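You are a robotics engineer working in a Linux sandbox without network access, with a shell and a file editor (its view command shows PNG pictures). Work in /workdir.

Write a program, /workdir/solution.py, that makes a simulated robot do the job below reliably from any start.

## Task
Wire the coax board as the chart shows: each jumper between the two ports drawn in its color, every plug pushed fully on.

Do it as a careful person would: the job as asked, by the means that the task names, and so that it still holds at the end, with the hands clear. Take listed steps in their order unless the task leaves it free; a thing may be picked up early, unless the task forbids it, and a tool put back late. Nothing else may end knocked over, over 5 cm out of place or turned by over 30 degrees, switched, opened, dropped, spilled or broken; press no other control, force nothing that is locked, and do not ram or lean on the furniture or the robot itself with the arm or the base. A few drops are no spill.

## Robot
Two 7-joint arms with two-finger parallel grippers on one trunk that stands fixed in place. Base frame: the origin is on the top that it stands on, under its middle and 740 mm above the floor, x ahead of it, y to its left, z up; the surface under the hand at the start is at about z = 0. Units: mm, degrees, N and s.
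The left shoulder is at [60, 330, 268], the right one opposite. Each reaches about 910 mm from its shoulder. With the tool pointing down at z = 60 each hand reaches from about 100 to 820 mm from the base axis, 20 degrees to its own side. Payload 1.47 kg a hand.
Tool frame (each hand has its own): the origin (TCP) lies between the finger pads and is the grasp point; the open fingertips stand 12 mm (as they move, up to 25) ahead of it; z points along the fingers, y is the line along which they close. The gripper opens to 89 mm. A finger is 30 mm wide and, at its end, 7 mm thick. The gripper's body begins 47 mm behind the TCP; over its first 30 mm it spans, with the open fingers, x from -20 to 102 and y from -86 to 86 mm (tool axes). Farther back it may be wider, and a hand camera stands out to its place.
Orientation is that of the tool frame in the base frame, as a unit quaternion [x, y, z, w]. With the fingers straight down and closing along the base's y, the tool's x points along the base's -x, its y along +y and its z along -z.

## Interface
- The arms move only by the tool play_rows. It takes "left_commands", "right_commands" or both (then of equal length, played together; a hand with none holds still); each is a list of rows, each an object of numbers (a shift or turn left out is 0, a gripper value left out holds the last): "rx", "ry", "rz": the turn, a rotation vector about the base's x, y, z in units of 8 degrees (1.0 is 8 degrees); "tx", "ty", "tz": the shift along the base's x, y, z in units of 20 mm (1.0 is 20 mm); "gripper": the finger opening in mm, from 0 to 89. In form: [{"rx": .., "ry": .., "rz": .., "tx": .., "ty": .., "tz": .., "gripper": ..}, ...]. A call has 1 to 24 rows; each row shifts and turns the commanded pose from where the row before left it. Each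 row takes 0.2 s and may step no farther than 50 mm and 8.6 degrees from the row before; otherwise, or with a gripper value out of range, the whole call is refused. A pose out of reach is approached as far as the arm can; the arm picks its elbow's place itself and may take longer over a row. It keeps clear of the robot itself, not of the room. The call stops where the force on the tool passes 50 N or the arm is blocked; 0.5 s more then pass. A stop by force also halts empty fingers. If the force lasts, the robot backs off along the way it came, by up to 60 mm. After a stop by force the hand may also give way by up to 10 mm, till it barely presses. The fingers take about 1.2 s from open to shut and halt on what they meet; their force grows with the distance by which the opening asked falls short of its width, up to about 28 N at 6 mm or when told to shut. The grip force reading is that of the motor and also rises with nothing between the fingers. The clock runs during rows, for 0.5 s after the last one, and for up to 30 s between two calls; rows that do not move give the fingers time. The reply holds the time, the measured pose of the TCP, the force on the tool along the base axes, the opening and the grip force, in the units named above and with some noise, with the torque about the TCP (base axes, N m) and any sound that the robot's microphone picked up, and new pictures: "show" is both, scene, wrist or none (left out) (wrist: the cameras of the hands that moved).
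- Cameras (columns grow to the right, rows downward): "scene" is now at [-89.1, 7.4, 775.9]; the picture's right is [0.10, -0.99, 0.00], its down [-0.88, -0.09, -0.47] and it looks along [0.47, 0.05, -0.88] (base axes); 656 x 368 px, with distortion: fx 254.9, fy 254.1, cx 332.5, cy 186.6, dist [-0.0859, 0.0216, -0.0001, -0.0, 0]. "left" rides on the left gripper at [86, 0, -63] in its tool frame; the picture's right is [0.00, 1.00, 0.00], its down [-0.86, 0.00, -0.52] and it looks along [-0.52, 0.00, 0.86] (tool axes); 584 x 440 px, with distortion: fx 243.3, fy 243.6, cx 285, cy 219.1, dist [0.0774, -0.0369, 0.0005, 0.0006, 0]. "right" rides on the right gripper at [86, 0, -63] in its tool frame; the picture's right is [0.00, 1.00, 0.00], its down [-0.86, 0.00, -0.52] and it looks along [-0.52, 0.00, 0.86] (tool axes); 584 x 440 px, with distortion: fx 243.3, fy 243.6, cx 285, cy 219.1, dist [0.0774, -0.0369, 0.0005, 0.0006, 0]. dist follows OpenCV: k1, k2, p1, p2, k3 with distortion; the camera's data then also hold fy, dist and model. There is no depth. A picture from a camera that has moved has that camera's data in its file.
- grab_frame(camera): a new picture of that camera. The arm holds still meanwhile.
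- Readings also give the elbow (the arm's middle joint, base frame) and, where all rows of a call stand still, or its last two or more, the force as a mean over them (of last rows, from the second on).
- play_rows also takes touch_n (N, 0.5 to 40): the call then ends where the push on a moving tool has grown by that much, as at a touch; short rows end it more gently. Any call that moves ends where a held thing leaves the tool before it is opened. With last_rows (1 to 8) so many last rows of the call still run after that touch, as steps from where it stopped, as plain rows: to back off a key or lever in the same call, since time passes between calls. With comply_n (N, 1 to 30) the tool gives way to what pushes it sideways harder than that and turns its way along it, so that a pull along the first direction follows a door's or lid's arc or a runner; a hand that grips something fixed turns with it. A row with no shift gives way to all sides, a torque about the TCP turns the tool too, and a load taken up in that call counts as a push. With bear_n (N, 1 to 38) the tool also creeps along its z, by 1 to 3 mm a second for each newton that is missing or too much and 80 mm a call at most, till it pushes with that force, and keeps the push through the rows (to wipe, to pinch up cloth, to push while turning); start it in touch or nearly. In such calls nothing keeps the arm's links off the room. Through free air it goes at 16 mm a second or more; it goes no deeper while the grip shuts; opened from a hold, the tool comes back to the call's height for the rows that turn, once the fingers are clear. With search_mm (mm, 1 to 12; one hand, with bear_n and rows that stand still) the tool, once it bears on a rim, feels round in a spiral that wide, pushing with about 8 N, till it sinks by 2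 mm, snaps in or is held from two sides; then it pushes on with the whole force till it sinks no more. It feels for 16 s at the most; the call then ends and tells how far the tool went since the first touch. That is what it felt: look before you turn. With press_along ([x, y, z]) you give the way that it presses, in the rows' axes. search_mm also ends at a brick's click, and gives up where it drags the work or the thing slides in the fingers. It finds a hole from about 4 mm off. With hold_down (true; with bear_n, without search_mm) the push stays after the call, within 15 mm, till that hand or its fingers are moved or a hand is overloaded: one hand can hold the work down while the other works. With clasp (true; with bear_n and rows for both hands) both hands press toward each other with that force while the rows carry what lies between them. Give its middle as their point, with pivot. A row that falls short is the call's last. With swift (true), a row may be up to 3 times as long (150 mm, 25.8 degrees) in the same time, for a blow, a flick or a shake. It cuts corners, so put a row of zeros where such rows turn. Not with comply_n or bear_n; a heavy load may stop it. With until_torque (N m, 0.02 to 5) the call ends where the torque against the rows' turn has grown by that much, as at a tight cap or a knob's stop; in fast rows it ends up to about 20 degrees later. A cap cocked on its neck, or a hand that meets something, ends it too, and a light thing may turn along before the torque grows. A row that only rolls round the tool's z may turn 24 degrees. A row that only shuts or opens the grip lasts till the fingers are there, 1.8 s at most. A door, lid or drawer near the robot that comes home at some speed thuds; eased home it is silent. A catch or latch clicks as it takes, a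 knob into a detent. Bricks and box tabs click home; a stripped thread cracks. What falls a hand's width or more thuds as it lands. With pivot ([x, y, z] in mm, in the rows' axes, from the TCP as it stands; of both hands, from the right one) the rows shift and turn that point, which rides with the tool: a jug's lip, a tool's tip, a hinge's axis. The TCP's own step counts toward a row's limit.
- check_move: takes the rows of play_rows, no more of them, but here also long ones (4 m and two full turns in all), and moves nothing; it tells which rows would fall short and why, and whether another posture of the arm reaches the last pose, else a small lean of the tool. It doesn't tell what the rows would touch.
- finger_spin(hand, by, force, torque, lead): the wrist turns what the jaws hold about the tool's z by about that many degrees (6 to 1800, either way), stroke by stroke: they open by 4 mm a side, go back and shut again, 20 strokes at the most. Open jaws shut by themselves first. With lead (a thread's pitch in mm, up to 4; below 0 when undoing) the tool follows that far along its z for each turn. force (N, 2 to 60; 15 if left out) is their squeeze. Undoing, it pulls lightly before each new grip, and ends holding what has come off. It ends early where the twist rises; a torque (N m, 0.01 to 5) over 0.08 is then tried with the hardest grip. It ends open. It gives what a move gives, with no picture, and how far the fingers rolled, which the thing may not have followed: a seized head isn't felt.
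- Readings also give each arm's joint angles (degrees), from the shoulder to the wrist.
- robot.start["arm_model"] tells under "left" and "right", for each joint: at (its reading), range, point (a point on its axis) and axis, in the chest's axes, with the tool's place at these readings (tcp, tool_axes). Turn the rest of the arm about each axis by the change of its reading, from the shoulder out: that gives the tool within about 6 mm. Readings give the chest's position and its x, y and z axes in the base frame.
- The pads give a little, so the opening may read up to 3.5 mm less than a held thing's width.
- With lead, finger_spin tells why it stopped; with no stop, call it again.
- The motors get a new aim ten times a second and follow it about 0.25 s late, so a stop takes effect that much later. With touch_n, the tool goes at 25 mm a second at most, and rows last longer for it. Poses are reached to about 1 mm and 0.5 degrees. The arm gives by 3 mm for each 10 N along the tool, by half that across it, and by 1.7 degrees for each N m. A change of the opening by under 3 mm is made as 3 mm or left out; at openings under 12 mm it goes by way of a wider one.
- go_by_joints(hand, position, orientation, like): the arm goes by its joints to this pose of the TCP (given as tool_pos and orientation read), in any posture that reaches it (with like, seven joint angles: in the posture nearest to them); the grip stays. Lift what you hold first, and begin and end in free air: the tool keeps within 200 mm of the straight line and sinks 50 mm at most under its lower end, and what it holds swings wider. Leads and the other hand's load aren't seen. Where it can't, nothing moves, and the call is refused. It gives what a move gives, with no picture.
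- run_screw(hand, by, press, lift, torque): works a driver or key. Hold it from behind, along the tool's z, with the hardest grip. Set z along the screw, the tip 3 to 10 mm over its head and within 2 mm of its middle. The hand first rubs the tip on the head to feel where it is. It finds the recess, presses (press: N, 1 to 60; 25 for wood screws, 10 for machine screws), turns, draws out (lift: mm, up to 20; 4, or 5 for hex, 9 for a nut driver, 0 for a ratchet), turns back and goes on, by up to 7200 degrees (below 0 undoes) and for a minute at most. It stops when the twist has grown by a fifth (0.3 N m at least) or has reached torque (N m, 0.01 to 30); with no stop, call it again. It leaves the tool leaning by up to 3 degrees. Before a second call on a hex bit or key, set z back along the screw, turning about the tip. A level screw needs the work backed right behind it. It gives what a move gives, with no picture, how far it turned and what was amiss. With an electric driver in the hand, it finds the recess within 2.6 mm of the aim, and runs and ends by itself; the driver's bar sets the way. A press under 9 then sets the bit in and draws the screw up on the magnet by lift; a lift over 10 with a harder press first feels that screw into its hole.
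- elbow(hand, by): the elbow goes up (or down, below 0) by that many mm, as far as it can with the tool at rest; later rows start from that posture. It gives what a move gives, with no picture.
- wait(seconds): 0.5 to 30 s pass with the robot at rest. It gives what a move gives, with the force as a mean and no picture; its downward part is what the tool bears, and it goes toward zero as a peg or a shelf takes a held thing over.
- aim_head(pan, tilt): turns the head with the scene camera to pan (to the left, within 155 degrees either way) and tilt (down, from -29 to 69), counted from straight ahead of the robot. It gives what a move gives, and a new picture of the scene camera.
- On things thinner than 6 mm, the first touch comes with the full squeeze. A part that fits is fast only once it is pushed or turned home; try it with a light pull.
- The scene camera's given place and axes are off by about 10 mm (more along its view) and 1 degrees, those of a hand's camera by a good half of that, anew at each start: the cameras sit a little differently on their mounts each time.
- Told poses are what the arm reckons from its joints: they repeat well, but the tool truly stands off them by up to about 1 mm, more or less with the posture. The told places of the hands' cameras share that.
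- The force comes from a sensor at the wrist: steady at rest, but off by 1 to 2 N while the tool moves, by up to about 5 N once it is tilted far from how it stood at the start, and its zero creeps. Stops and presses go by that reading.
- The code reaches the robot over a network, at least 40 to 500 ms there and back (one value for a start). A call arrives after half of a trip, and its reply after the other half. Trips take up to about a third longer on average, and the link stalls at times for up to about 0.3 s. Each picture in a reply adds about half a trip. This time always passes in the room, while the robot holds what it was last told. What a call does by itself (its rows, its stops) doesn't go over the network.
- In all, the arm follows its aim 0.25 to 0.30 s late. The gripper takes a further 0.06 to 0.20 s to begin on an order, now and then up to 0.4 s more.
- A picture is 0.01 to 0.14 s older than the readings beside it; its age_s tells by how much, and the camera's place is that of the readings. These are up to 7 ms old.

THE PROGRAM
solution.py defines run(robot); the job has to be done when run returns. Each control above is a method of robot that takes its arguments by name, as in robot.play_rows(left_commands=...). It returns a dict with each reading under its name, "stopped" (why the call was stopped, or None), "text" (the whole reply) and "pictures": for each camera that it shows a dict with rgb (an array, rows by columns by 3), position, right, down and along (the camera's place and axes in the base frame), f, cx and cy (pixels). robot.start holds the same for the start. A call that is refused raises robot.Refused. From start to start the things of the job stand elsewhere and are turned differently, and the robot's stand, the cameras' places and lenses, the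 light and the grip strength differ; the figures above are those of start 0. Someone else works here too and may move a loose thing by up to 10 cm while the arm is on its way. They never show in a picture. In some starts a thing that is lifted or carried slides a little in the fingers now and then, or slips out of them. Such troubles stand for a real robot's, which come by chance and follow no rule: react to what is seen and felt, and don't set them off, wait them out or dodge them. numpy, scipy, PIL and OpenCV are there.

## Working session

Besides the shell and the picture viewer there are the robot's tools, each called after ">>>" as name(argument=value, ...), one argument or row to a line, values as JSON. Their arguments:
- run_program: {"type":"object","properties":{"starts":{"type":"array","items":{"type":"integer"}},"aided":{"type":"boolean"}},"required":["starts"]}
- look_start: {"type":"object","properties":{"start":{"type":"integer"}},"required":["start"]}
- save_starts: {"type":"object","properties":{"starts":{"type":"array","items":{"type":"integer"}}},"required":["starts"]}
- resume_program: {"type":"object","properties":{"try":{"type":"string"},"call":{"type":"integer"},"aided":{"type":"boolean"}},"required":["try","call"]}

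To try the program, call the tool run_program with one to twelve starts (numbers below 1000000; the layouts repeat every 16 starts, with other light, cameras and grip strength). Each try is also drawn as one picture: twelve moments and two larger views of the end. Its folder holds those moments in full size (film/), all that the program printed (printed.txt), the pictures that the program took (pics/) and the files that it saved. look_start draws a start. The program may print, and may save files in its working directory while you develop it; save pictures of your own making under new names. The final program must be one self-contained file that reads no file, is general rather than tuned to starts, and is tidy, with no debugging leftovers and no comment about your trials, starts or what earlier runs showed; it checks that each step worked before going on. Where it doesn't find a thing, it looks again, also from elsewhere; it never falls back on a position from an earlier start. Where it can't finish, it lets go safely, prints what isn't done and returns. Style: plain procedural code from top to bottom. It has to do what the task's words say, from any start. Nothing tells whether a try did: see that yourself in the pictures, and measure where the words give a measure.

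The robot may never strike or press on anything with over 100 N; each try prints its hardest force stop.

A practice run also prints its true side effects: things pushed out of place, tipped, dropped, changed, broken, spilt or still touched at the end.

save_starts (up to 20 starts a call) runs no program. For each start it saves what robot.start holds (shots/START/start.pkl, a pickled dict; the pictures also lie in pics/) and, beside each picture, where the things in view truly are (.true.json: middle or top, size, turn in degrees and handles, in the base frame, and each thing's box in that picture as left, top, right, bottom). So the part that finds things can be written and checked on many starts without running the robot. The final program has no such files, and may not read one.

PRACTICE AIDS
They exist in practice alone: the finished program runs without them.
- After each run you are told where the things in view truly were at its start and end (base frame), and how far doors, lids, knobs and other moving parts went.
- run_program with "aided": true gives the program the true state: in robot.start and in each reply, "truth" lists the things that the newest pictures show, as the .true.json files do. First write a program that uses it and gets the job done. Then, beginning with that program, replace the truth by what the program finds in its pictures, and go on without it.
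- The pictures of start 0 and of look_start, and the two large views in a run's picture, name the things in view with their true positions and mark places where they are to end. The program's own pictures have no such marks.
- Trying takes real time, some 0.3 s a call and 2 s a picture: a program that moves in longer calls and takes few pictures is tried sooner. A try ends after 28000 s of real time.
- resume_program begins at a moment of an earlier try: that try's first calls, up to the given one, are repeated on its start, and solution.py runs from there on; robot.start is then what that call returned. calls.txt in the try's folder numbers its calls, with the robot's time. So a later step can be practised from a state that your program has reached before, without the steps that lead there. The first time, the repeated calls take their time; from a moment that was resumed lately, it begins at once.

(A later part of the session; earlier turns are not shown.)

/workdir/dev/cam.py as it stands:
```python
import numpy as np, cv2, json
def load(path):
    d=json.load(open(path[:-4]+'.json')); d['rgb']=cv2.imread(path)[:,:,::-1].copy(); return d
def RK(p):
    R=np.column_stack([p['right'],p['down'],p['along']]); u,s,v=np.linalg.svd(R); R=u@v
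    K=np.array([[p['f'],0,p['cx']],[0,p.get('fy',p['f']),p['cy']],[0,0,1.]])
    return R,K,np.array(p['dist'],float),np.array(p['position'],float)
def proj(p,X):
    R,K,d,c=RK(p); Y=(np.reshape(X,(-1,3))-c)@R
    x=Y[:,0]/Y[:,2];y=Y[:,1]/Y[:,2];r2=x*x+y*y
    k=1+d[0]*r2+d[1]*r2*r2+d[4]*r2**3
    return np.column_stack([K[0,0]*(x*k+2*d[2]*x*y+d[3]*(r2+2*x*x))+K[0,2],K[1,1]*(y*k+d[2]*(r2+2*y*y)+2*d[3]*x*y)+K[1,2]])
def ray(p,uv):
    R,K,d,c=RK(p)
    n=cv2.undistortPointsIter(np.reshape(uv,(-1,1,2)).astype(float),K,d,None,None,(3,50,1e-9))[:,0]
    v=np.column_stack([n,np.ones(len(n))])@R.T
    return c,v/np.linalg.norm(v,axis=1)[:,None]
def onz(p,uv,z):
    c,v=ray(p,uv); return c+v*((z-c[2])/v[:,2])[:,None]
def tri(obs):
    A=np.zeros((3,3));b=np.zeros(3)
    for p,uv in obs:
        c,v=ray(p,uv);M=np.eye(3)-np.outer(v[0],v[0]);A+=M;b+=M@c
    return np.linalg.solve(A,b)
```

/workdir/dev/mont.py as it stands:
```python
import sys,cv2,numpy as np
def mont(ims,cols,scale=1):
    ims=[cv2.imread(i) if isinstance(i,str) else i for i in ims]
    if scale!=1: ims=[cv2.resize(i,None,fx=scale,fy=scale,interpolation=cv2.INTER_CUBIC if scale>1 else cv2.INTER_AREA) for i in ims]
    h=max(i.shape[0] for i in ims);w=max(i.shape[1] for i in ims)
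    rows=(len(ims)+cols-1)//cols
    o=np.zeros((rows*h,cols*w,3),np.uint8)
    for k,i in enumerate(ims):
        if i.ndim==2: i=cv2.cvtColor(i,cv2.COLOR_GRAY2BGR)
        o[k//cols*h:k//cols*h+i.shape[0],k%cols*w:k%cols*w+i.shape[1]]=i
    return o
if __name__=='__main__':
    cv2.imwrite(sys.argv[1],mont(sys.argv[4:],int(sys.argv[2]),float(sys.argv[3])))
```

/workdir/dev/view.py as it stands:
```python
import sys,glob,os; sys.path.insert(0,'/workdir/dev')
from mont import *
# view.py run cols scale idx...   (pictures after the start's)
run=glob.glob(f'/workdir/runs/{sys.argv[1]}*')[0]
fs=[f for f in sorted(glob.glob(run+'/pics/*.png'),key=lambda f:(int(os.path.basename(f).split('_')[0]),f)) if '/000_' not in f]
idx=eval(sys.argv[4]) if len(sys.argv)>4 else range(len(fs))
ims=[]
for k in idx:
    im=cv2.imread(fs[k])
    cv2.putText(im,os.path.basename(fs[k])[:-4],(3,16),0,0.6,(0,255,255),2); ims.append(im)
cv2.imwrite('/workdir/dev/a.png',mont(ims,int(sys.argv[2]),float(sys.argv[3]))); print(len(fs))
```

>>> run_program(
  starts=[0,5,8,10,3,6],
  aided=true,
)

```text
start 0: the program ran to its end; ended at 40 s after 30 calls; force stops 0; side effects: none; picture: runs/009_start0/film.png
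truly, at the start (base frame, mm): orange coax jumper middle [111.0, -65.0, 3.0]; orange coax plug middle [119.0, 41.0, 7.0], turned 60.0 degrees; orange coax plug middle [165.0, 27.0, 7.0], turned 13.0 degrees; white coax jumper middle [653.0, 476.0, 3.0]; white coax plug middle [585.0, 394.0, 7.0], turned -17.0 degrees; white coax plug middle [628.0, 373.0, 7.0], turned 148.0 degrees; red coax jumper middle [399.0, 529.0, 3.0]; red coax plug middle [343.0, 438.0, 7.0], turned 1.0 degrees; red coax plug middle [389.0, 423.0, 7.0], turned 155.0 degrees; blue coax jumper middle [166.0, -159.0, 3.0]; blue coax plug middle [169.0, -52.0, 7.0], turned 29.0 degrees; blue coax plug middle [215.0, -64.0, 7.0], turned -4.0 degrees; green coax jumper middle [779.0, 264.0, 3.0]; green coax plug middle [691.0, 205.0, 7.0], turned -34.0 degrees; green coax plug middle [726.0, 172.0, 7.0], turned 132.0 degrees; wiring chart middle [565.0, -26.0, 133.0], turned -131.0 degrees
truly, at the end (base frame, mm): orange coax jumper middle [111.0, -65.0, 3.0]; orange coax plug middle [119.0, 41.0, 7.0], turned 60.0 degrees; orange coax plug middle [165.0, 27.0, 7.0], turned 13.0 degrees; white coax jumper middle [653.0, 476.0, 3.0]; white coax plug middle [585.0, 394.0, 7.0], turned -17.0 degrees; white coax plug middle [628.0, 373.0, 7.0], turned 148.0 degrees; red coax jumper middle [399.0, 529.0, 3.0]; red coax plug middle [343.0, 438.0, 7.0], turned 1.0 degrees; red coax plug middle [389.0, 423.0, 7.0], turned 155.0 degrees; blue coax jumper middle [166.0, -159.0, 3.0]; blue coax plug middle [169.0, -52.0, 7.0], turned 29.0 degrees; blue coax plug middle [215.0, -64.0, 7.0], turned -4.0 degrees; green coax jumper middle [779.0, 264.0, 3.0]; green coax plug middle [691.0, 205.0, 7.0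], turned -34.0 degrees; wiring chart middle [565.0, -26.0, 133.0], turned -131.0 degrees
move left [398.7 484.6 420. ] err [-0.4  0.4  0.2] 0.0 F [0.0, 0.1, 0.1] q [-51.1, -19.4, 20.3, 103.4, 6.7, 94.8, 148.8] t 1.3
move right [387.2  60.7 420. ] err [-0.6  0.1 -0.3] 0.0 F [0.2, -0.1, 0.1] q [45.8, 10.1, 5.1, 72.8, -0.9, 97.1, -129.2] t 2.6
move right [ 260 -100  420] err [ 0.2 -0.8  0.4] 0.16 F [0.1, -0.1, 0.0] q [44.1, -30.4, 3.1, 113.2, 1.6, 97.0, -133.0] t 4.7
move left [300 560 420] err [ 0.1  0.3 -0.4] 0.28 F [0.2, 0.0, 0.1] q [-54.7, -25.4, 7.5, 109.4, 3.4, 95.7, 132.5] t 6.5
move right [330 230 420] err [ -7.4 -33.3  -1. ] 2.06 F [0.1, -0.2, -0.2] q [60.8, 42.2, 11.2, 23.0, -8.4, 115.2, -132.5] t 9.4
move right [330 200 330] err [-0.4 -0.3  1. ] 0.36 F [0.1, -0.5, 0.0] q [53.2, 25.8, 14.4, 66.6, -6.1, 88.1, -133.6] t 11.2
move right [300 170 200] err [ 0.5  0.1 -0.8] 0.17 F [0.0, -0.1, -0.1] q [50.5, 18.2, 15.8, 99.1, -5.4, 63.6, -132.0] t 13.1
move right [300 250 200] err [  0.1 -11.    0.7] 13.68 F [0.0, 0.0, -0.1] q [23.9, 79.7, 105.8, 74.7, -83.9, 107.8, -175.2] t 17.2
move right [300 170 200] err [ 1.1 67.1  0.8] 103.19 F [0.1, -0.1, 0.1] q [25.0, 83.7, 111.0, 75.0, -89.3, 112.0, -175.5] t 19.3
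move right [250 -50 200] err [ 50.1 284.4   0.8] 43.19 F [0.1, 0.0, -0.1] q [25.0, 85.5, 113.3, 76.1, -91.3, 113.6, -175.1] t 20.6
STOPPED stopped in row 11 (right hand): the arm was blocked (forearm on something outside); the commanded pose is now the measured one
move right [ 330 -150  350] err [-0.7  7.2 -2.9] 0.57 F [0.0, 0.0, 0.0] q [-23.4, 90.9, 146.4, 115.6, -58.7, 139.2, -164.1] t 24.1
move left [330 250 330] err [ 0.1 -0.2  0. ] 0.16 F [0.3, -0.3, 0.0] q [-41.7, -52.9, 35.1, 131.7, 27.3, 94.9, 163.9] t 26.7
move left [330 250 200] err [-0.4  0.5 -0.1] 0.16 F [0.0, 0.2, 0.0] q [-38.5, -54.8, 45.7, 151.5, 37.0, 76.5, 162.1] t 28.6
move left [330 280 200] err [-0.1 -0.1  0.8] 0.28 F [0.1, 0.2, -0.1] q [-20.3, -43.5, 27.3, 154.1, 19.8, 67.5, 82.2] t 32.2
move left [280 250 200] err [ 0.8  0.8 -0.1] 0.39 F [0.2, 0.0, 0.0] q [5.3, -50.9, 12.6, 160.6, 10.4, 69.7, 19.3] t 35.5
move left [250 560 250] err [-0.5 -0.9 -0.3] 0.3 F [0.2, 0.1, -0.1] q [-30.7, -37.0, -16.3, 144.5, -10.1, 71.8, 19.6] t 39.0

start 5: the program ran to its end; ended at 46 s after 30 calls; force stops 0; side effects: none; picture: runs/009_start5/film.png
truly, at the start (base frame, mm): orange coax jumper middle [116.0, -35.0, 3.0]; orange coax plug middle [107.0, 71.0, 7.0], turned 68.0 degrees; orange coax plug middle [155.0, 64.0, 7.0], turned 22.0 degrees; white coax jumper middle [345.0, 617.0, 3.0]; white coax plug middle [290.0, 526.0, 7.0], turned -9.0 degrees; white coax plug middle [335.0, 511.0, 7.0], turned 157.0 degrees; red coax jumper middle [77.0, 583.0, 3.0]; red coax plug middle [104.0, 480.0, 7.0], turned 47.0 degrees; red coax plug middle [146.0, 502.0, 7.0], turned -159.0 degrees; blue coax jumper middle [458.0, -78.0, 3.0]; blue coax plug middle [389.0, 3.0, 7.0],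 turned 42.0 degrees; blue coax plug middle [431.0, 26.0, 7.0], turned 37.0 degrees; green coax jumper middle [543.0, 565.0, 3.0]; green coax plug middle [518.0, 461.0, 7.0], turned 9.0 degrees; green coax plug middle [566.0, 461.0, 7.0], turned 174.0 degrees; wiring chart middle [602.0, 124.0, 133.0], turned -96.0 degrees
truly, at the end (base frame, mm): orange coax jumper middle [116.0, -35.0, 3.0]; orange coax plug middle [107.0, 71.0, 7.0], turned 68.0 degrees; orange coax plug middle [155.0, 64.0, 7.0], turned 22.0 degrees; white coax jumper middle [345.0, 617.0, 3.0]; white coax plug middle [290.0, 526.0, 7.0], turned -9.0 degrees; white coax plug middle [335.0, 511.0, 7.0], turned 157.0 degrees; red coax jumper middle [77.0, 583.0, 3.0]; red coax plug middle [104.0, 480.0, 7.0], turned 47.0 degrees; red coax plug middle [146.0, 502.0, 7.0], turned -159.0 degrees; blue coax jumper middle [458.0, -78.0, 3.0]; blue coax plug middle [389.0, 3.0, 7.0], turned 42.0 degrees; blue coax plug middle [431.0, 26.0, 7.0], turned 37.0 degrees; green coax jumper middle [543.0, 565.0, 3.0]; green coax plug middle [518.0, 461.0, 7.0], turned 9.0 degrees; green coax plug middle [566.0, 461.0, 7.0], turned 174.0 degrees
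move left [ 69. 730. 420.] err [-0.4 -0.3 -0.4] 0.11 F [-0.1, 0.2, 0.0] q [-85.6, -12.6, -2.6, 98.6, -0.6, 94.0, 91.7] t 1.3
move right [462.2  20.4 420. ] err [-0.6 -0.2  0.2] 0.0 F [0.2, 0.5, 0.1] q [34.6, 16.2, 8.6, 64.5, -2.4, 99.4, -137.5] t 2.7
move right [ 260 -100  420] err [ 0.7  0.9 -0.1] 0.0 F [0.1, 0.4, 0.1] q [35.1, -30.4, 9.0, 112.8, 4.6, 97.3, -136.5] t 5.6
move left [300 560 420] err [-0.8  1.1 -0.4] 0.11 F [-0.2, 0.2, -0.1] q [-75.1, -27.7, 21.3, 109.1, 9.7, 96.8, 125.1] t 9.3
move right [330 230 420] err [ -7.7 -33.8  -0.8] 2.17 F [0.5, 0.0, 0.2] q [59.3, 42.7, 17.6, 22.3, -13.1, 115.8, -131.2] t 12.7
move right [330 200 330] err [ 0.3 -0.2  0.7] 0.26 F [-0.3, 0.4, -0.3] q [54.4, 26.0, 12.8, 65.9, -5.8, 88.5, -134.0] t 15.0
move right [300 170 200] err [-0.3 -0.7 -0.4] 0.26 F [0.1, 0.1, -0.2] q [51.5, 17.7, 14.5, 99.7, -4.6, 63.1, -132.6] t 17.3
move right [300 250 200] err [  1.4 -11.8   0.2] 13.84 F [-0.2, 0.3, 0.0] q [23.7, 79.8, 106.0, 74.9, -83.9, 107.8, -175.3] t 20.9
move right [300 170 200] err [ 0.3 68.  -0.7] 103.68 F [0.4, 0.2, 0.1] q [23.8, 79.7, 105.7, 74.9, -83.8, 107.8, -175.2] t 23.2
move right [250 -50 200] err [ 4.720e+01  2.727e+02 -1.000e-01] 41.24 F [-0.6, 0.6, 0.0] q [22.7, 87.0, 114.4, 80.1, -91.2, 114.5, -175.5] t 24.8
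move right [ 330 -150  350] err [-0.3 -1.  -1. ] 0.16 F [-0.1, 0.2, -0.5] q [-23.2, 91.5, 147.5, 115.1, -58.0, 140.7, -163.3] t 28.3
move left [330 250 330] err [ 0.8 -0.4  0.6] 0.16 F [-0.1, 0.2, -0.2] q [-59.0, -63.7, 40.0, 129.9, 36.5, 103.9, 151.7] t 31.8
move left [330 250 200] err [-0.1 -0.8 -0.6] 0.26 F [0.0, 0.1, 0.2] q [-52.0, -68.3, 52.6, 149.8, 47.6, 87.8, 151.6] t 34.7
move left [330 280 200] err [0.3 0.3 0.2] 0.55 F [-0.1, -0.1, -0.3] q [-36.1, -50.7, 39.8, 153.1, 31.1, 73.0, 71.1] t 38.5
move left [280 250 200] err [-0.3 -0.2 -0.3] 0.51 F [0.2, 0.7, 0.2] q [-9.5, -55.0, 25.2, 160.0, 21.5, 73.2, 9.6] t 42.1
move left [250 560 250] err [-0.7  0.7 -0.4] 0.41 F [0.4, 0.0, 0.3] q [-45.9, -35.1, -4.0, 144.5, -2.3, 70.9, 11.3] t 45.1

start 8: the program ran to its end; ended at 46 s after 30 calls; force stops 0; side effects: none; picture: runs/009_start8/film.png
truly, at the start (base frame, mm): orange coax jumper middle [102.0, -98.0, 3.0]; orange coax plug middle [107.0, 8.0, 7.0], turned 61.0 degrees; orange coax plug middle [153.0, -5.0, 7.0], turned 14.0 degrees; white coax jumper middle [292.0, 581.0, 3.0]; white coax plug middle [286.0, 474.0, 7.0], turned 19.0 degrees; white coax plug middle [333.0, 482.0, 7.0], turned -176.0 degrees; red coax jumper middle [92.0, 503.0, 3.0]; red coax plug middle [119.0, 400.0, 7.0], turned 47.0 degrees; red coax plug middle [162.0, 422.0, 7.0], turned -159.0 degrees; blue coax jumper middle [439.0, -71.0, 3.0]; blue coax plug middle [363.0, 3.0, 7.0], turned 76.0 degrees; blue coax plug middle [403.0, 30.0, 7.0], turned 44.0 degrees; green coax jumper middle [380.0, 658.0, 3.0]; green coax plug middle [364.0, 553.0, 7.0], turned 14.0 degrees; green coax plug middle [412.0, 556.0, 7.0], turned 179.0 degrees; wiring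 chart middle [614.0, 245.0, 133.0], turned -86.0 degrees
truly, at the end (base frame, mm): orange coax jumper middle [102.0, -98.0, 3.0]; orange coax plug middle [107.0, 8.0, 7.0], turned 61.0 degrees; orange coax plug middle [153.0, -5.0, 7.0], turned 14.0 degrees; white coax jumper middle [292.0, 581.0, 3.0]; white coax plug middle [286.0, 474.0, 7.0], turned 19.0 degrees; white coax plug middle [333.0, 482.0, 7.0], turned -176.0 degrees; red coax jumper middle [92.0, 503.0, 3.0]; red coax plug middle [119.0, 400.0, 7.0], turned 47.0 degrees; red coax plug middle [162.0, 422.0, 7.0], turned -159.0 degrees; blue coax jumper middle [439.0, -71.0, 3.0]; blue coax plug middle [363.0, 3.0, 7.0], turned 76.0 degrees; blue coax plug middle [403.0, 30.0, 7.0], turned 44.0 degrees; green coax jumper middle [380.0, 658.0, 3.0]; green coax plug middle [364.0, 553.0, 7.0], turned 14.0 degrees; green coax plug middle [412.0, 556.0, 7.0], turned 179.0 degrees
move left [ 68.2 730.4 420. ] err [-0.6 -0.2 -0.6] 0.11 F [-0.2, -0.2, 0.0] q [-84.9, -12.6, -3.3, 98.6, -0.7, 93.9, 91.8] t 1.3
move right [462.6  11.  420. ] err [0.2 0.  0. ] 0.0 F [-0.2, 0.1, 0.0] q [30.4, 14.9, 12.8, 66.6, -3.3, 98.8, -137.7] t 3.0
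move right [ 260 -100  420] err [0.1 0.1 0.6] 0.16 F [0.1, 0.1, 0.1] q [30.8, -30.9, 11.8, 112.8, 6.0, 97.6, -138.2] t 5.9
move left [300 560 420] err [ 0.   2.  -0.3] 0.11 F [0.2, -0.1, 0.2] q [-74.3, -27.4, 20.8, 109.0, 9.4, 96.6, 125.5] t 9.6
move right [330 230 420] err [ -6.7 -33.8  -1.1] 1.94 F [0.0, -0.1, -0.1] q [58.2, 43.7, 23.2, 21.0, -17.6, 116.5, -130.7] t 13.1
move right [330 200 330] err [ 0.2 -0.2  0.4] 0.36 F [-0.1, 0.1, -0.1] q [49.6, 27.1, 20.4, 65.3, -9.4, 89.4, -132.0] t 15.3
move right [300 170 200] err [-0.9 -0.1 -0.2] 0.26 F [0.2, 0.2, -0.1] q [45.3, 18.4, 21.8, 99.6, -7.5, 63.3, -130.5] t 17.4
move right [300 250 200] err [  2.1 -11.7   0.2] 13.68 F [-0.1, 0.2, 0.2] q [24.0, 80.6, 107.0, 74.6, -85.0, 108.6, -175.4] t 21.0
move right [300 170 200] err [-0.1 67.7 -0.4] 103.68 F [0.3, -0.1, 0.2] q [24.0, 80.5, 106.7, 75.0, -84.8, 108.6, -175.2] t 23.3
move right [250 -50 200] err [ 45.8 262.   -1.7] 40.76 F [0.1, -0.2, 0.5] q [18.9, 83.5, 110.1, 83.3, -85.6, 110.6, -175.1] t 24.9
move right [ 330 -150  350] err [ 0.1 -0.3  0.1] 0.11 F [-0.2, 0.0, 0.1] q [-28.6, 87.8, 144.3, 115.6, -56.3, 135.5, -167.3] t 28.1
move left [330 250 330] err [ 1.  -1.   0.5] 0.11 F [0.1, 0.0, 0.2] q [-58.2, -63.1, 40.0, 129.9, 36.1, 103.5, 152.2] t 31.6
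move left [330 250 200] err [-0.5  0.   0.1] 0.11 F [0.0, 0.2, 0.1] q [-52.8, -68.9, 52.7, 149.6, 47.9, 88.6, 150.9] t 33.7
move left [330 280 200] err [-0.5 -0.3 -0.2] 0.61 F [0.1, 0.0, 0.2] q [-37.2, -51.1, 40.4, 152.8, 31.9, 73.8, 70.9] t 37.9
move left [280 250 200] err [0.1 0.6 0. ] 0.37 F [-0.2, 0.0, 0.5] q [-10.1, -55.3, 25.7, 160.0, 21.7, 73.4, 8.7] t 41.4
move left [250 560 250] err [-0.6  0.6 -0.2] 0.34 F [-0.2, 0.1, 0.3] q [-47.1, -35.2, -3.1, 144.6, -1.6, 70.7, 10.9] t 44.4

start 10: the program ran to its end; ended at 35 s after 30 calls; force stops 0; side effects: none; picture: runs/009_start10/film.png
truly, at the start (base frame, mm): orange coax jumper middle [188.0, -10.0, 3.0]; orange coax plug middle [158.0, 92.0, 7.0], turned 80.0 degrees; orange coax plug middle [206.0, 95.0, 7.0], turned 33.0 degrees; white coax jumper middle [351.0, 587.0, 5.0]; white coax plug middle [348.0, 481.0, 7.0], turned 9.0 degrees; white coax plug middle [390.0, 489.0, 7.0], turned 11.0 degrees; red coax jumper middle [295.0, 578.0, 3.0]; red coax plug middle [226.0, 502.0, 7.0], turned 150.0 degrees; red coax plug middle [263.0, 472.0, 7.0], turned 150.0 degrees; blue coax jumper middle [336.0, -117.0, 3.0]; blue coax plug middle [333.0, -10.0, 7.0], turned 31.0 degrees; blue coax plug middle [380.0, -20.0, 7.0], turned -1.0 degrees; green coax jumper middle [502.0, 574.0, 3.0]; green coax plug middle [482.0, 470.0, 7.0], turned 165.0 degrees; green coax plug middle [530.0, 470.0, 7.0], turned 176.0 degrees; wiring chart middle [635.0, 127.0, 133.0], turned -79.0 degrees
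truly, at the end (base frame, mm): orange coax jumper middle [188.0, -10.0, 3.0]; orange coax plug middle [158.0, 92.0, 7.0], turned 80.0 degrees; orange coax plug middle [206.0, 95.0, 7.0], turned 33.0 degrees; white coax jumper middle [351.0, 587.0, 5.0]; white coax plug middle [348.0, 481.0, 7.0], turned 9.0 degrees; white coax plug middle [390.0, 489.0, 7.0], turned 11.0 degrees; red coax jumper middle [295.0, 578.0, 3.0]; red coax plug middle [226.0, 502.0, 7.0], turned 150.0 degrees; red coax plug middle [263.0, 472.0, 7.0], turned 150.0 degrees; blue coax jumper middle [336.0, -117.0, 3.0]; blue coax plug middle [333.0, -10.0, 7.0], turned 31.0 degrees; blue coax plug middle [380.0, -20.0, 7.0], turned -1.0 degrees; green coax jumper middle [502.0, 574.0, 3.0]; green coax plug middle [482.0, 470.0, 7.0], turned 165.0 degrees; green coax plug middle [530.0, 470.0, 7.0], turned 176.0 degrees
move left [417.2 463.9 420. ] err [-0.8  0.3 -0.7] 0.11 F [-0.5, -0.4, 0.0] q [-33.1, -16.4, 9.9, 102.0, 2.9, 94.3, 156.6] t 1.2
move right [459.8  51.6 420. ] err [-0.2 -0.3  1.2] 0.11 F [0.3, -0.5, -0.1] q [39.8, 21.8, 5.9, 56.3, -2.3, 102.0, -135.1] t 2.8
move right [ 260 -100  420] err [-0.1  0.7 -1.5] 0.2 F [0.5, 0.4, 0.3] q [41.0, -30.4, 5.2, 113.4, 2.6, 96.8, -134.1] t 4.8
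move left [300 560 420] err [ 0.9  0.4 -0.1] 0.11 F [0.1, -0.3, 0.2] q [-38.7, -25.0, -3.5, 109.3, -1.4, 95.7, 137.9] t 7.1
move right [330 230 420] err [ -6.6 -33.6  -0.7] 2.17 F [-0.1, -0.4, 0.1] q [59.6, 42.0, 15.0, 23.5, -11.1, 115.0, -131.7] t 9.8
move right [330 200 330] err [-0.3 -0.2  0.6] 0.47 F [0.9, 0.2, -0.2] q [43.9, 28.0, 28.9, 65.7, -12.9, 89.5, -130.4] t 11.2
move right [300 170 200] err [ 0.4  0.2 -1. ] 0.18 F [-0.1, 0.3, 0.0] q [38.3, 19.9, 30.0, 99.1, -10.7, 63.9, -128.4] t 12.8
move right [300 250 200] err [  0.3 -12.2   0. ] 13.11 F [0.4, 0.4, -0.6] q [25.4, 85.1, 112.7, 75.2, -91.0, 113.0, -175.6] t 15.9
move right [300 170 200] err [ 0.1 68.  -0.3] 103.19 F [0.4, -0.1, -0.7] q [25.4, 85.0, 112.5, 75.1, -90.9, 113.0, -175.5] t 16.8
move right [250 -50 200] err [ 49.8 279.   -0.6] 42.46 F [-0.2, -0.4, -0.1] q [24.1, 86.9, 114.6, 78.1, -92.3, 114.6, -175.3] t 17.7
move right [ 330 -150  350] err [-0.2  0.7 -0.2] 0.0 F [-0.1, 0.0, -0.2] q [-22.5, 91.5, 147.7, 114.8, -58.3, 141.1, -163.0] t 21.4
move left [330 250 330] err [-1.5 -0.1  0.4] 0.16 F [-0.3, 0.1, 0.2] q [-39.4, -52.0, 34.0, 132.0, 26.1, 94.2, 165.3] t 24.7
move left [330 250 200] err [ 0.8  0.6 -0.5] 0.26 F [-0.2, -0.4, 0.3] q [-40.2, -55.9, 46.9, 151.2, 38.1, 77.3, 161.1] t 26.3
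move left [330 280 200] err [-0.8  0.5 -0.4] 0.4 F [-0.1, -0.4, 0.3] q [-21.8, -44.2, 28.3, 154.3, 21.1, 67.7, 80.7] t 29.6
move left [280 250 200] err [ 0.2 -0.8 -0.3] 0.53 F [0.0, -0.1, 0.3] q [4.1, -51.1, 14.3, 160.5, 11.5, 70.0, 19.6] t 32.5
move left [250 560 250] err [-0.5  0.9  0.4] 0.36 F [-0.2, -0.4, 0.2] q [-31.8, -36.6, -15.6, 144.3, -9.5, 71.7, 18.3] t 35.0

start 3: the program ran to its end; ended at 37 s after 30 calls; force stops 0; side effects: none; picture: runs/009_start3/film.png
truly, at the start (base frame, mm): orange coax jumper middle [228.0, -152.0, 5.0]; orange coax plug middle [190.0, -53.0, 7.0], turned 8.0 degrees; orange coax plug middle [237.0, -46.0, 8.0], turned -5.0 degrees; white coax jumper middle [294.0, 646.0, 5.0]; white coax plug middle [325.0, 545.0, 7.0], turned -149.0 degrees; white coax plug middle [366.0, 569.0, 7.0], turned -148.0 degrees; red coax jumper middle [196.0, 629.0, 3.0]; blue coax jumper middle [273.0, -97.0, 3.0]; blue coax plug middle [292.0, 7.0, 7.0], turned -20.0 degrees; blue coax plug middle [337.0, -10.0, 7.0], turned -20.0 degrees; green coax jumper middle [351.0, 581.0, 3.0]; green coax plug middle [371.0, 476.0, 7.0], turned 51.0 degrees; green coax plug middle [415.0, 496.0, 7.0], turned -166.0 degrees; wiring chart middle [592.0, 351.0, 133.0], turned -92.0 degrees
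truly, at the end (base frame, mm): orange coax jumper middle [228.0, -152.0, 5.0]; orange coax plug middle [190.0, -53.0, 7.0], turned 8.0 degrees; orange coax plug middle [237.0, -46.0, 8.0], turned -5.0 degrees; white coax jumper middle [294.0, 646.0, 5.0]; white coax plug middle [325.0, 545.0, 7.0], turned -149.0 degrees; white coax plug middle [366.0, 569.0, 7.0], turned -148.0 degrees; red coax jumper middle [196.0, 629.0, 3.0]; red coax plug middle [130.0, 546.0, 7.0], turned 139.0 degrees; red coax plug middle [173.0, 525.0, 7.0], turned 150.0 degrees; blue coax jumper middle [273.0, -97.0, 3.0]; blue coax plug middle [292.0, 7.0, 7.0], turned -20.0 degrees; blue coax plug middle [337.0, -10.0, 7.0], turned -20.0 degrees; green coax jumper middle [351.0, 581.0, 3.0]; green coax plug middle [371.0, 476.0, 7.0], turned 51.0 degrees; green coax plug middle [415.0, 496.0, 7.0], turned -166.0 degrees; wiring chart middle [592.0, 351.0, 133.0], turned -92.0 degrees
move left [387.5 439.9 420. ] err [-0.6  0.9  0.1] 0.0 F [-0.2, -0.4, 0.3] q [-33.5, -23.3, 10.6, 107.5, 4.2, 95.4, 156.7] t 1.2
move right [387.  61. 420.] err [-0.4  0.1 -0.5] 0.0 F [-0.4, 0.0, 0.2] q [45.4, 10.1, 5.6, 72.9, -1.0, 97.0, -129.1] t 2.5
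move right [ 260 -100  420] err [ 0.2 -0.5 -0.2] 0.2 F [-0.6, -0.1, -0.2] q [43.6, -30.4, 3.5, 113.3, 1.8, 96.9, -133.2] t 4.5
move left [300 560 420] err [-0.4 -0.3 -0.3] 0.2 F [0.1, 0.1, 0.1] q [-38.9, -25.2, -3.5, 109.5, -1.4, 95.7, 137.7] t 6.2
move right [330 230 420] err [ -8.4 -33.7  -0.5] 1.96 F [-0.2, -0.1, 0.0] q [61.6, 44.4, 10.9, 18.5, -8.8, 117.3, -132.8] t 9.2
move right [330 200 330] err [ 0.6 -0.6  0.9] 0.27 F [-0.3, 0.1, 0.7] q [54.9, 25.8, 11.8, 66.3, -5.0, 88.2, -134.3] t 11.0
move right [300 170 200] err [-0.3  0.3  0.6] 0.12 F [-0.3, -0.1, 0.2] q [52.6, 17.8, 13.4, 99.3, -4.5, 63.4, -132.6] t 12.7
move right [300 250 200] err [ -1.2 -12.7  -0.3] 13.52 F [-0.2, 0.2, 0.1] q [23.9, 80.1, 106.3, 75.1, -84.4, 108.4, -175.2] t 16.6
move right [300 170 200] err [-0.3 67.1 -0.1] 102.87 F [-0.3, 0.1, 0.0] q [25.6, 85.2, 112.9, 75.1, -91.3, 113.5, -175.6] t 18.5
move right [250 -50 200] err [ 49.8 287.   -0.4] 42.87 F [-0.3, 0.0, -0.1] q [25.6, 85.2, 112.8, 75.1, -91.2, 113.5, -175.6] t 19.7
move right [ 330 -150  350] err [-0.9 -1.3 -0.1] 0.51 F [-0.2, 0.0, -0.2] q [-23.7, 91.1, 147.3, 115.2, -57.8, 140.2, -163.2] t 23.1
move left [330 250 330] err [-0.2  0.4  0.1] 0.16 F [-0.3, 0.1, 0.0] q [-39.5, -51.8, 34.1, 131.9, 26.2, 94.0, 165.1] t 25.7
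move left [330 250 200] err [-0.4  0.4  0.1] 0.26 F [0.1, 0.3, 0.2] q [-39.9, -56.0, 46.6, 151.3, 38.1, 77.6, 161.2] t 27.5
move left [330 280 200] err [-0.8  0.1  0.5] 0.37 F [0.0, -0.3, -0.3] q [-21.8, -44.0, 28.3, 154.2, 21.1, 67.9, 81.0] t 31.1
move left [280 250 200] err [0.8 0.5 0.4] 0.26 F [0.1, 0.0, 0.2] q [4.0, -51.2, 13.8, 160.5, 11.4, 70.0, 18.9] t 34.2
move left [250 560 250] err [-1.1  0.6 -0.2] 0.19 F [-0.1, -0.1, 0.1] q [-31.9, -36.7, -15.5, 144.6, -9.6, 71.5, 18.9] t 36.7

start 6: the program ran to its end; ended at 45 s after 30 calls; force stops 0; side effects: none; picture: runs/009_start6/film.png
truly, at the start (base frame, mm): orange coax jumper middle [93.0, -100.0, 3.0]; orange coax plug middle [102.0, 6.0, 7.0], turned 59.0 degrees; orange coax plug middle [148.0, -9.0, 7.0], turned 12.0 degrees; white coax jumper middle [341.0, 630.0, 4.0]; white coax plug middle [336.0, 522.0, 8.0], turned -91.0 degrees; white coax plug middle [354.0, 532.0, 7.0], turned 130.0 degrees; red coax jumper middle [317.0, 632.0, 6.0]; red coax plug middle [220.0, 588.0, 7.0], turned -48.0 degrees; red coax plug middle [265.0, 532.0, 7.0], turned -39.0 degrees; blue coax jumper middle [279.0, -79.0, 3.0]; blue coax plug middle [206.0, -1.0, 7.0], turned 73.0 degrees; blue coax plug middle [248.0, 23.0, 7.0], turned 41.0 degrees; green coax jumper middle [546.0, 587.0, 3.0]; green coax plug middle [506.0, 488.0, 7.0], turned 0.0 degrees; green coax plug middle [553.0, 481.0, 7.0], turned 166.0 degrees; wiring chart middle [603.0, 228.0, 133.0], turned -93.0 degrees
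truly, at the end (base frame, mm): orange coax jumper middle [93.0, -100.0, 3.0]; orange coax plug middle [102.0, 6.0, 7.0], turned 59.0 degrees; orange coax plug middle [148.0, -9.0, 7.0], turned 12.0 degrees; white coax jumper middle [341.0, 630.0, 4.0]; white coax plug middle [336.0, 522.0, 8.0], turned -91.0 degrees; white coax plug middle [354.0, 532.0, 7.0], turned 130.0 degrees; red coax jumper middle [317.0, 632.0, 6.0]; red coax plug middle [220.0, 588.0, 7.0], turned -48.0 degrees; red coax plug middle [265.0, 532.0, 7.0], turned -39.0 degrees; blue coax jumper middle [279.0, -79.0, 3.0]; blue coax plug middle [206.0, -1.0, 7.0], turned 73.0 degrees; blue coax plug middle [248.0, 23.0, 7.0], turned 41.0 degrees; green coax jumper middle [546.0, 587.0, 3.0]; green coax plug middle [506.0, 488.0, 7.0], turned 0.0 degrees; green coax plug middle [553.0, 481.0, 7.0], turned 166.0 degrees
move left [ 68.3 730.5 420. ] err [-0.3 -0.4 -0.6] 0.0 F [0.0, -0.1, 0.1] q [-86.1, -12.5, -2.3, 98.6, -0.5, 94.0, 91.6] t 1.5
move right [459.6  53.7 420. ] err [-0.3 -0.5 -0.5] 0.0 F [-0.6, 0.5, -0.2] q [39.9, 22.0, 6.1, 56.2, -2.3, 101.9, -134.9] t 3.3
move right [ 260 -100  420] err [0.  0.2 0.4] 0.16 F [-0.2, 0.1, 0.1] q [41.2, -30.3, 5.1, 113.0, 2.6, 97.1, -134.0] t 5.5
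move left [300 560 420] err [ 0.7 -0.6  0.4] 0.16 F [-0.1, -0.1, -0.1] q [-75.8, -27.9, 22.0, 109.1, 10.0, 96.9, 125.1] t 8.4
move right [330 230 420] err [ -7.3 -34.3  -0.3] 2.17 F [-0.3, 0.0, -0.4] q [60.7, 44.9, 14.6, 17.9, -11.5, 117.6, -132.1] t 11.7
move right [330 200 330] err [-0.2 -0.4 -0.2] 0.19 F [-0.2, 0.1, 0.0] q [53.3, 26.1, 14.3, 66.1, -6.1, 88.5, -133.9] t 14.1
move right [300 170 200] err [-0.6  0.   1. ] 0.19 F [-0.1, 0.0, -0.1] q [50.6, 17.9, 15.8, 99.3, -5.3, 63.4, -132.3] t 16.2
move right [300 250 200] err [ -0.1 -11.7  -1.1] 13.68 F [-0.2, 0.2, 0.0] q [22.7, 77.8, 103.2, 75.8, -81.3, 105.2, -175.1] t 20.5
move right [300 170 200] err [ 1.3 67.6 -1.1] 103.19 F [-0.3, 0.6, -0.3] q [23.9, 82.5, 109.1, 75.7, -87.3, 109.9, -175.4] t 22.7
move right [250 -50 200] err [ 50.9 281.2  -1.2] 42.71 F [-0.3, 0.0, 0.1] q [22.5, 82.7, 109.1, 77.8, -86.9, 109.9, -175.3] t 24.1
move right [ 330 -150  350] err [-0.5 -0.6 -1.1] 0.32 F [-0.2, 0.3, 0.2] q [-27.4, 88.6, 144.9, 115.7, -56.7, 136.8, -166.3] t 28.4
move left [330 250 330] err [-0.3  0.  -0.1] 0.11 F [0.1, 0.0, 0.1] q [-60.2, -64.8, 40.1, 130.0, 37.0, 104.8, 150.5] t 31.2
move left [330 250 200] err [ 0.5  0.9 -0.6] 0.0 F [-0.2, -0.1, 0.0] q [-53.0, -68.6, 52.8, 149.6, 47.9, 88.3, 150.8] t 33.2
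move left [330 280 200] err [ 0.6 -0.5  0. ] 0.3 F [-0.1, -0.2, 0.1] q [-36.8, -51.1, 40.2, 153.0, 31.9, 73.3, 70.8] t 36.9
move left [280 250 200] err [-0.6 -0.3 -0.8] 0.29 F [0.1, 0.1, -0.2] q [-10.0, -55.4, 25.7, 160.1, 22.0, 73.4, 8.7] t 40.3
move left [250 560 250] err [ 0.5 -0.2  0.8] 0.3 F [0.0, 0.2, 0.1] q [-47.0, -35.5, -2.7, 144.7, -1.8, 70.6, 11.6] t 43.9
```

```bash
cd /workdir; ls runs; cut -c1-150 runs/011*/printed.txt; python3 dev/view.py 011 4 0.8 "range(12)"
```

```text
002_start1
003_start1
004_start1
005_start1
006_start1
007_start1
008_start1
009_start0
009_start10
009_start3
009_start5
009_start6
009_start8cut: 'runs/011*/printed.txt': No such file or directory
Traceback (most recent call last):
  File "/workdir/dev/view.py", line 4, in <module>
    run=glob.glob(f'/workdir/runs/{sys.argv[1]}*')[0]
        ~~~~~~~~~~~~~~~~~~~~~~~~~~~~~~~~~~~~~~~~~~^^^
IndexError: list index out of range
```

View /workdir/dev/a.png

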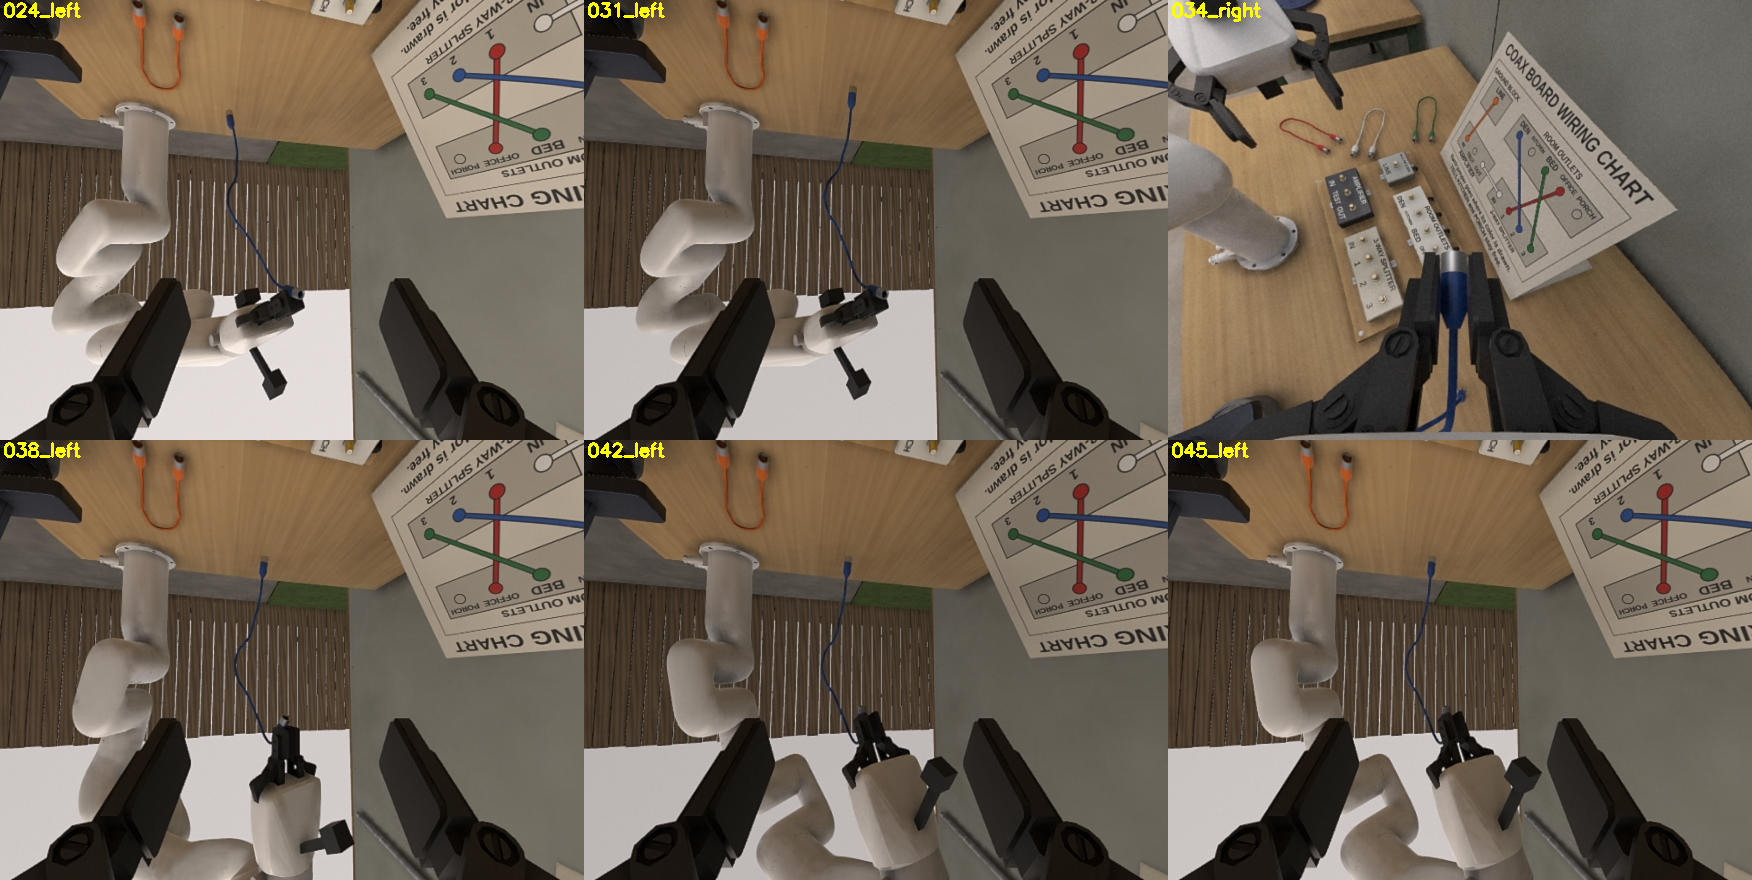

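```bash
cd /workdir; python3 dev/view.py 009_start8 3 1 "[0,1,3,8,10,12]"
```

```text
14
```

View /workdir/dev/a.png

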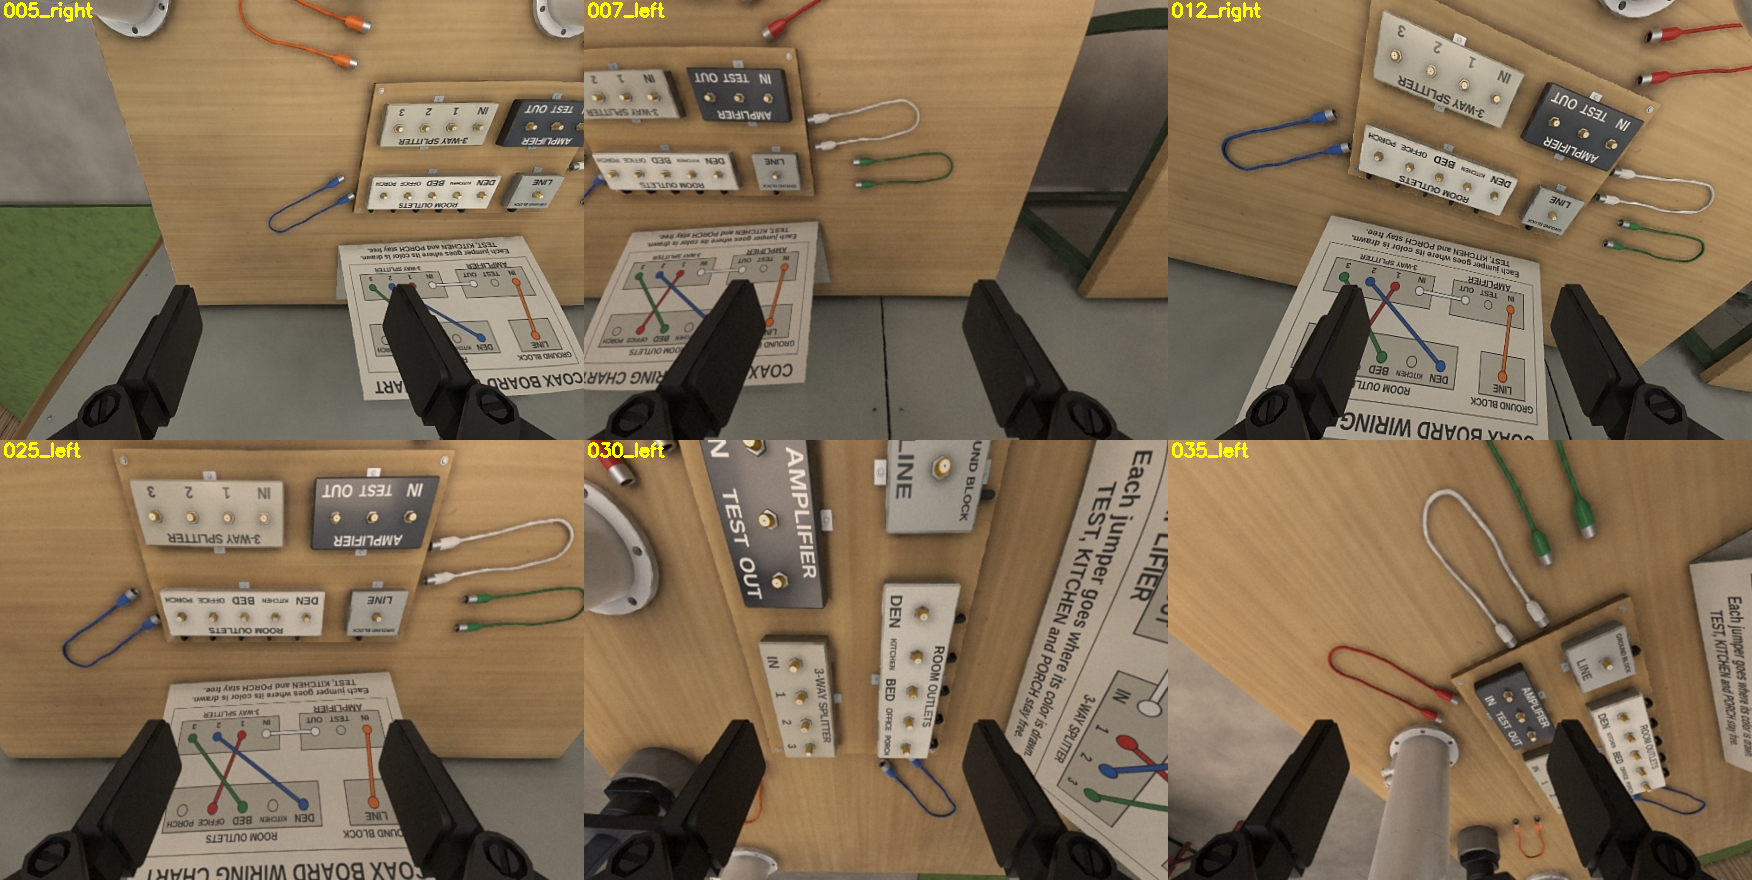

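```bash
cd /workdir; cat >> dev/cam.py <<'E'
def ortho(p,o,ex,ey,nx,ny,interp=cv2.INTER_LINEAR):
    X,Y=np.meshgrid(np.arange(nx),np.arange(ny))
    P=np.asarray(o,float)+X[...,None]*np.asarray(ex,float)+Y[...,None]*np.asarray(ey,float)
    uv=proj(p,P.reshape(-1,3)).reshape(ny,nx,2).astype(np.float32)
    return cv2.remap(p['rgb'],uv[...,0],uv[...,1],interp)
import pickle
def pics(run):
    out=[]
    for tag,c,r in pickle.load(open(f'/workdir/runs/{run}/log.pkl','rb')):
        p=dict(r['pictures'][c]); p['cam']=c; p['truth']=r.get('truth'); out.append(p)
    return out
E
python3 - <<'E'
import sys; sys.path.insert(0,'dev')
from cam import *
from mont import mont
P=[load(f'runs/003_start1/pics/{n:03d}_left.png') for n in (4,7,9,11)]
ports=[(257,94),(257,138),(257,183),(257,227),(257,313),(257,359),(257,405),(386,94),(386,138),(386,182),(386,226),(386,270),(386,388)]
rows=[]
for p in P[:2]:
    rows+= [ortho(p,[x-16,y-16,47],[0,.25,0],[.25,0,0],128,128,cv2.INTER_CUBIC)[:,:,::-1] for x,y in ports]
a=mont(rows,13)
b=np.ascontiguousarray(ortho(P[0],[460,480,35],[0,-.5,0],[-.5,0,0],920,600,cv2.INTER_CUBIC)[:,:,::-1])
for y in range(480,20,-20): cv2.line(b,((480-y)*2,0),((480-y)*2,8),(0,255,0)); cv2.putText(b,str(y),((480-y)*2-8,20),0,0.33,(0,0,255))
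for x in range(460,160,-20): cv2.line(b,(0,(460-x)*2),(8,(460-x)*2),(0,255,0)); cv2.putText(b,str(x),(10,(460-x)*2+4),0,0.33,(0,0,255))
o=np.zeros((856,1664,3),np.uint8);o[:256]=a;o[256:,:920]=b
cv2.imwrite('dev/a.png',o)
E
```

```text
(no output)
```

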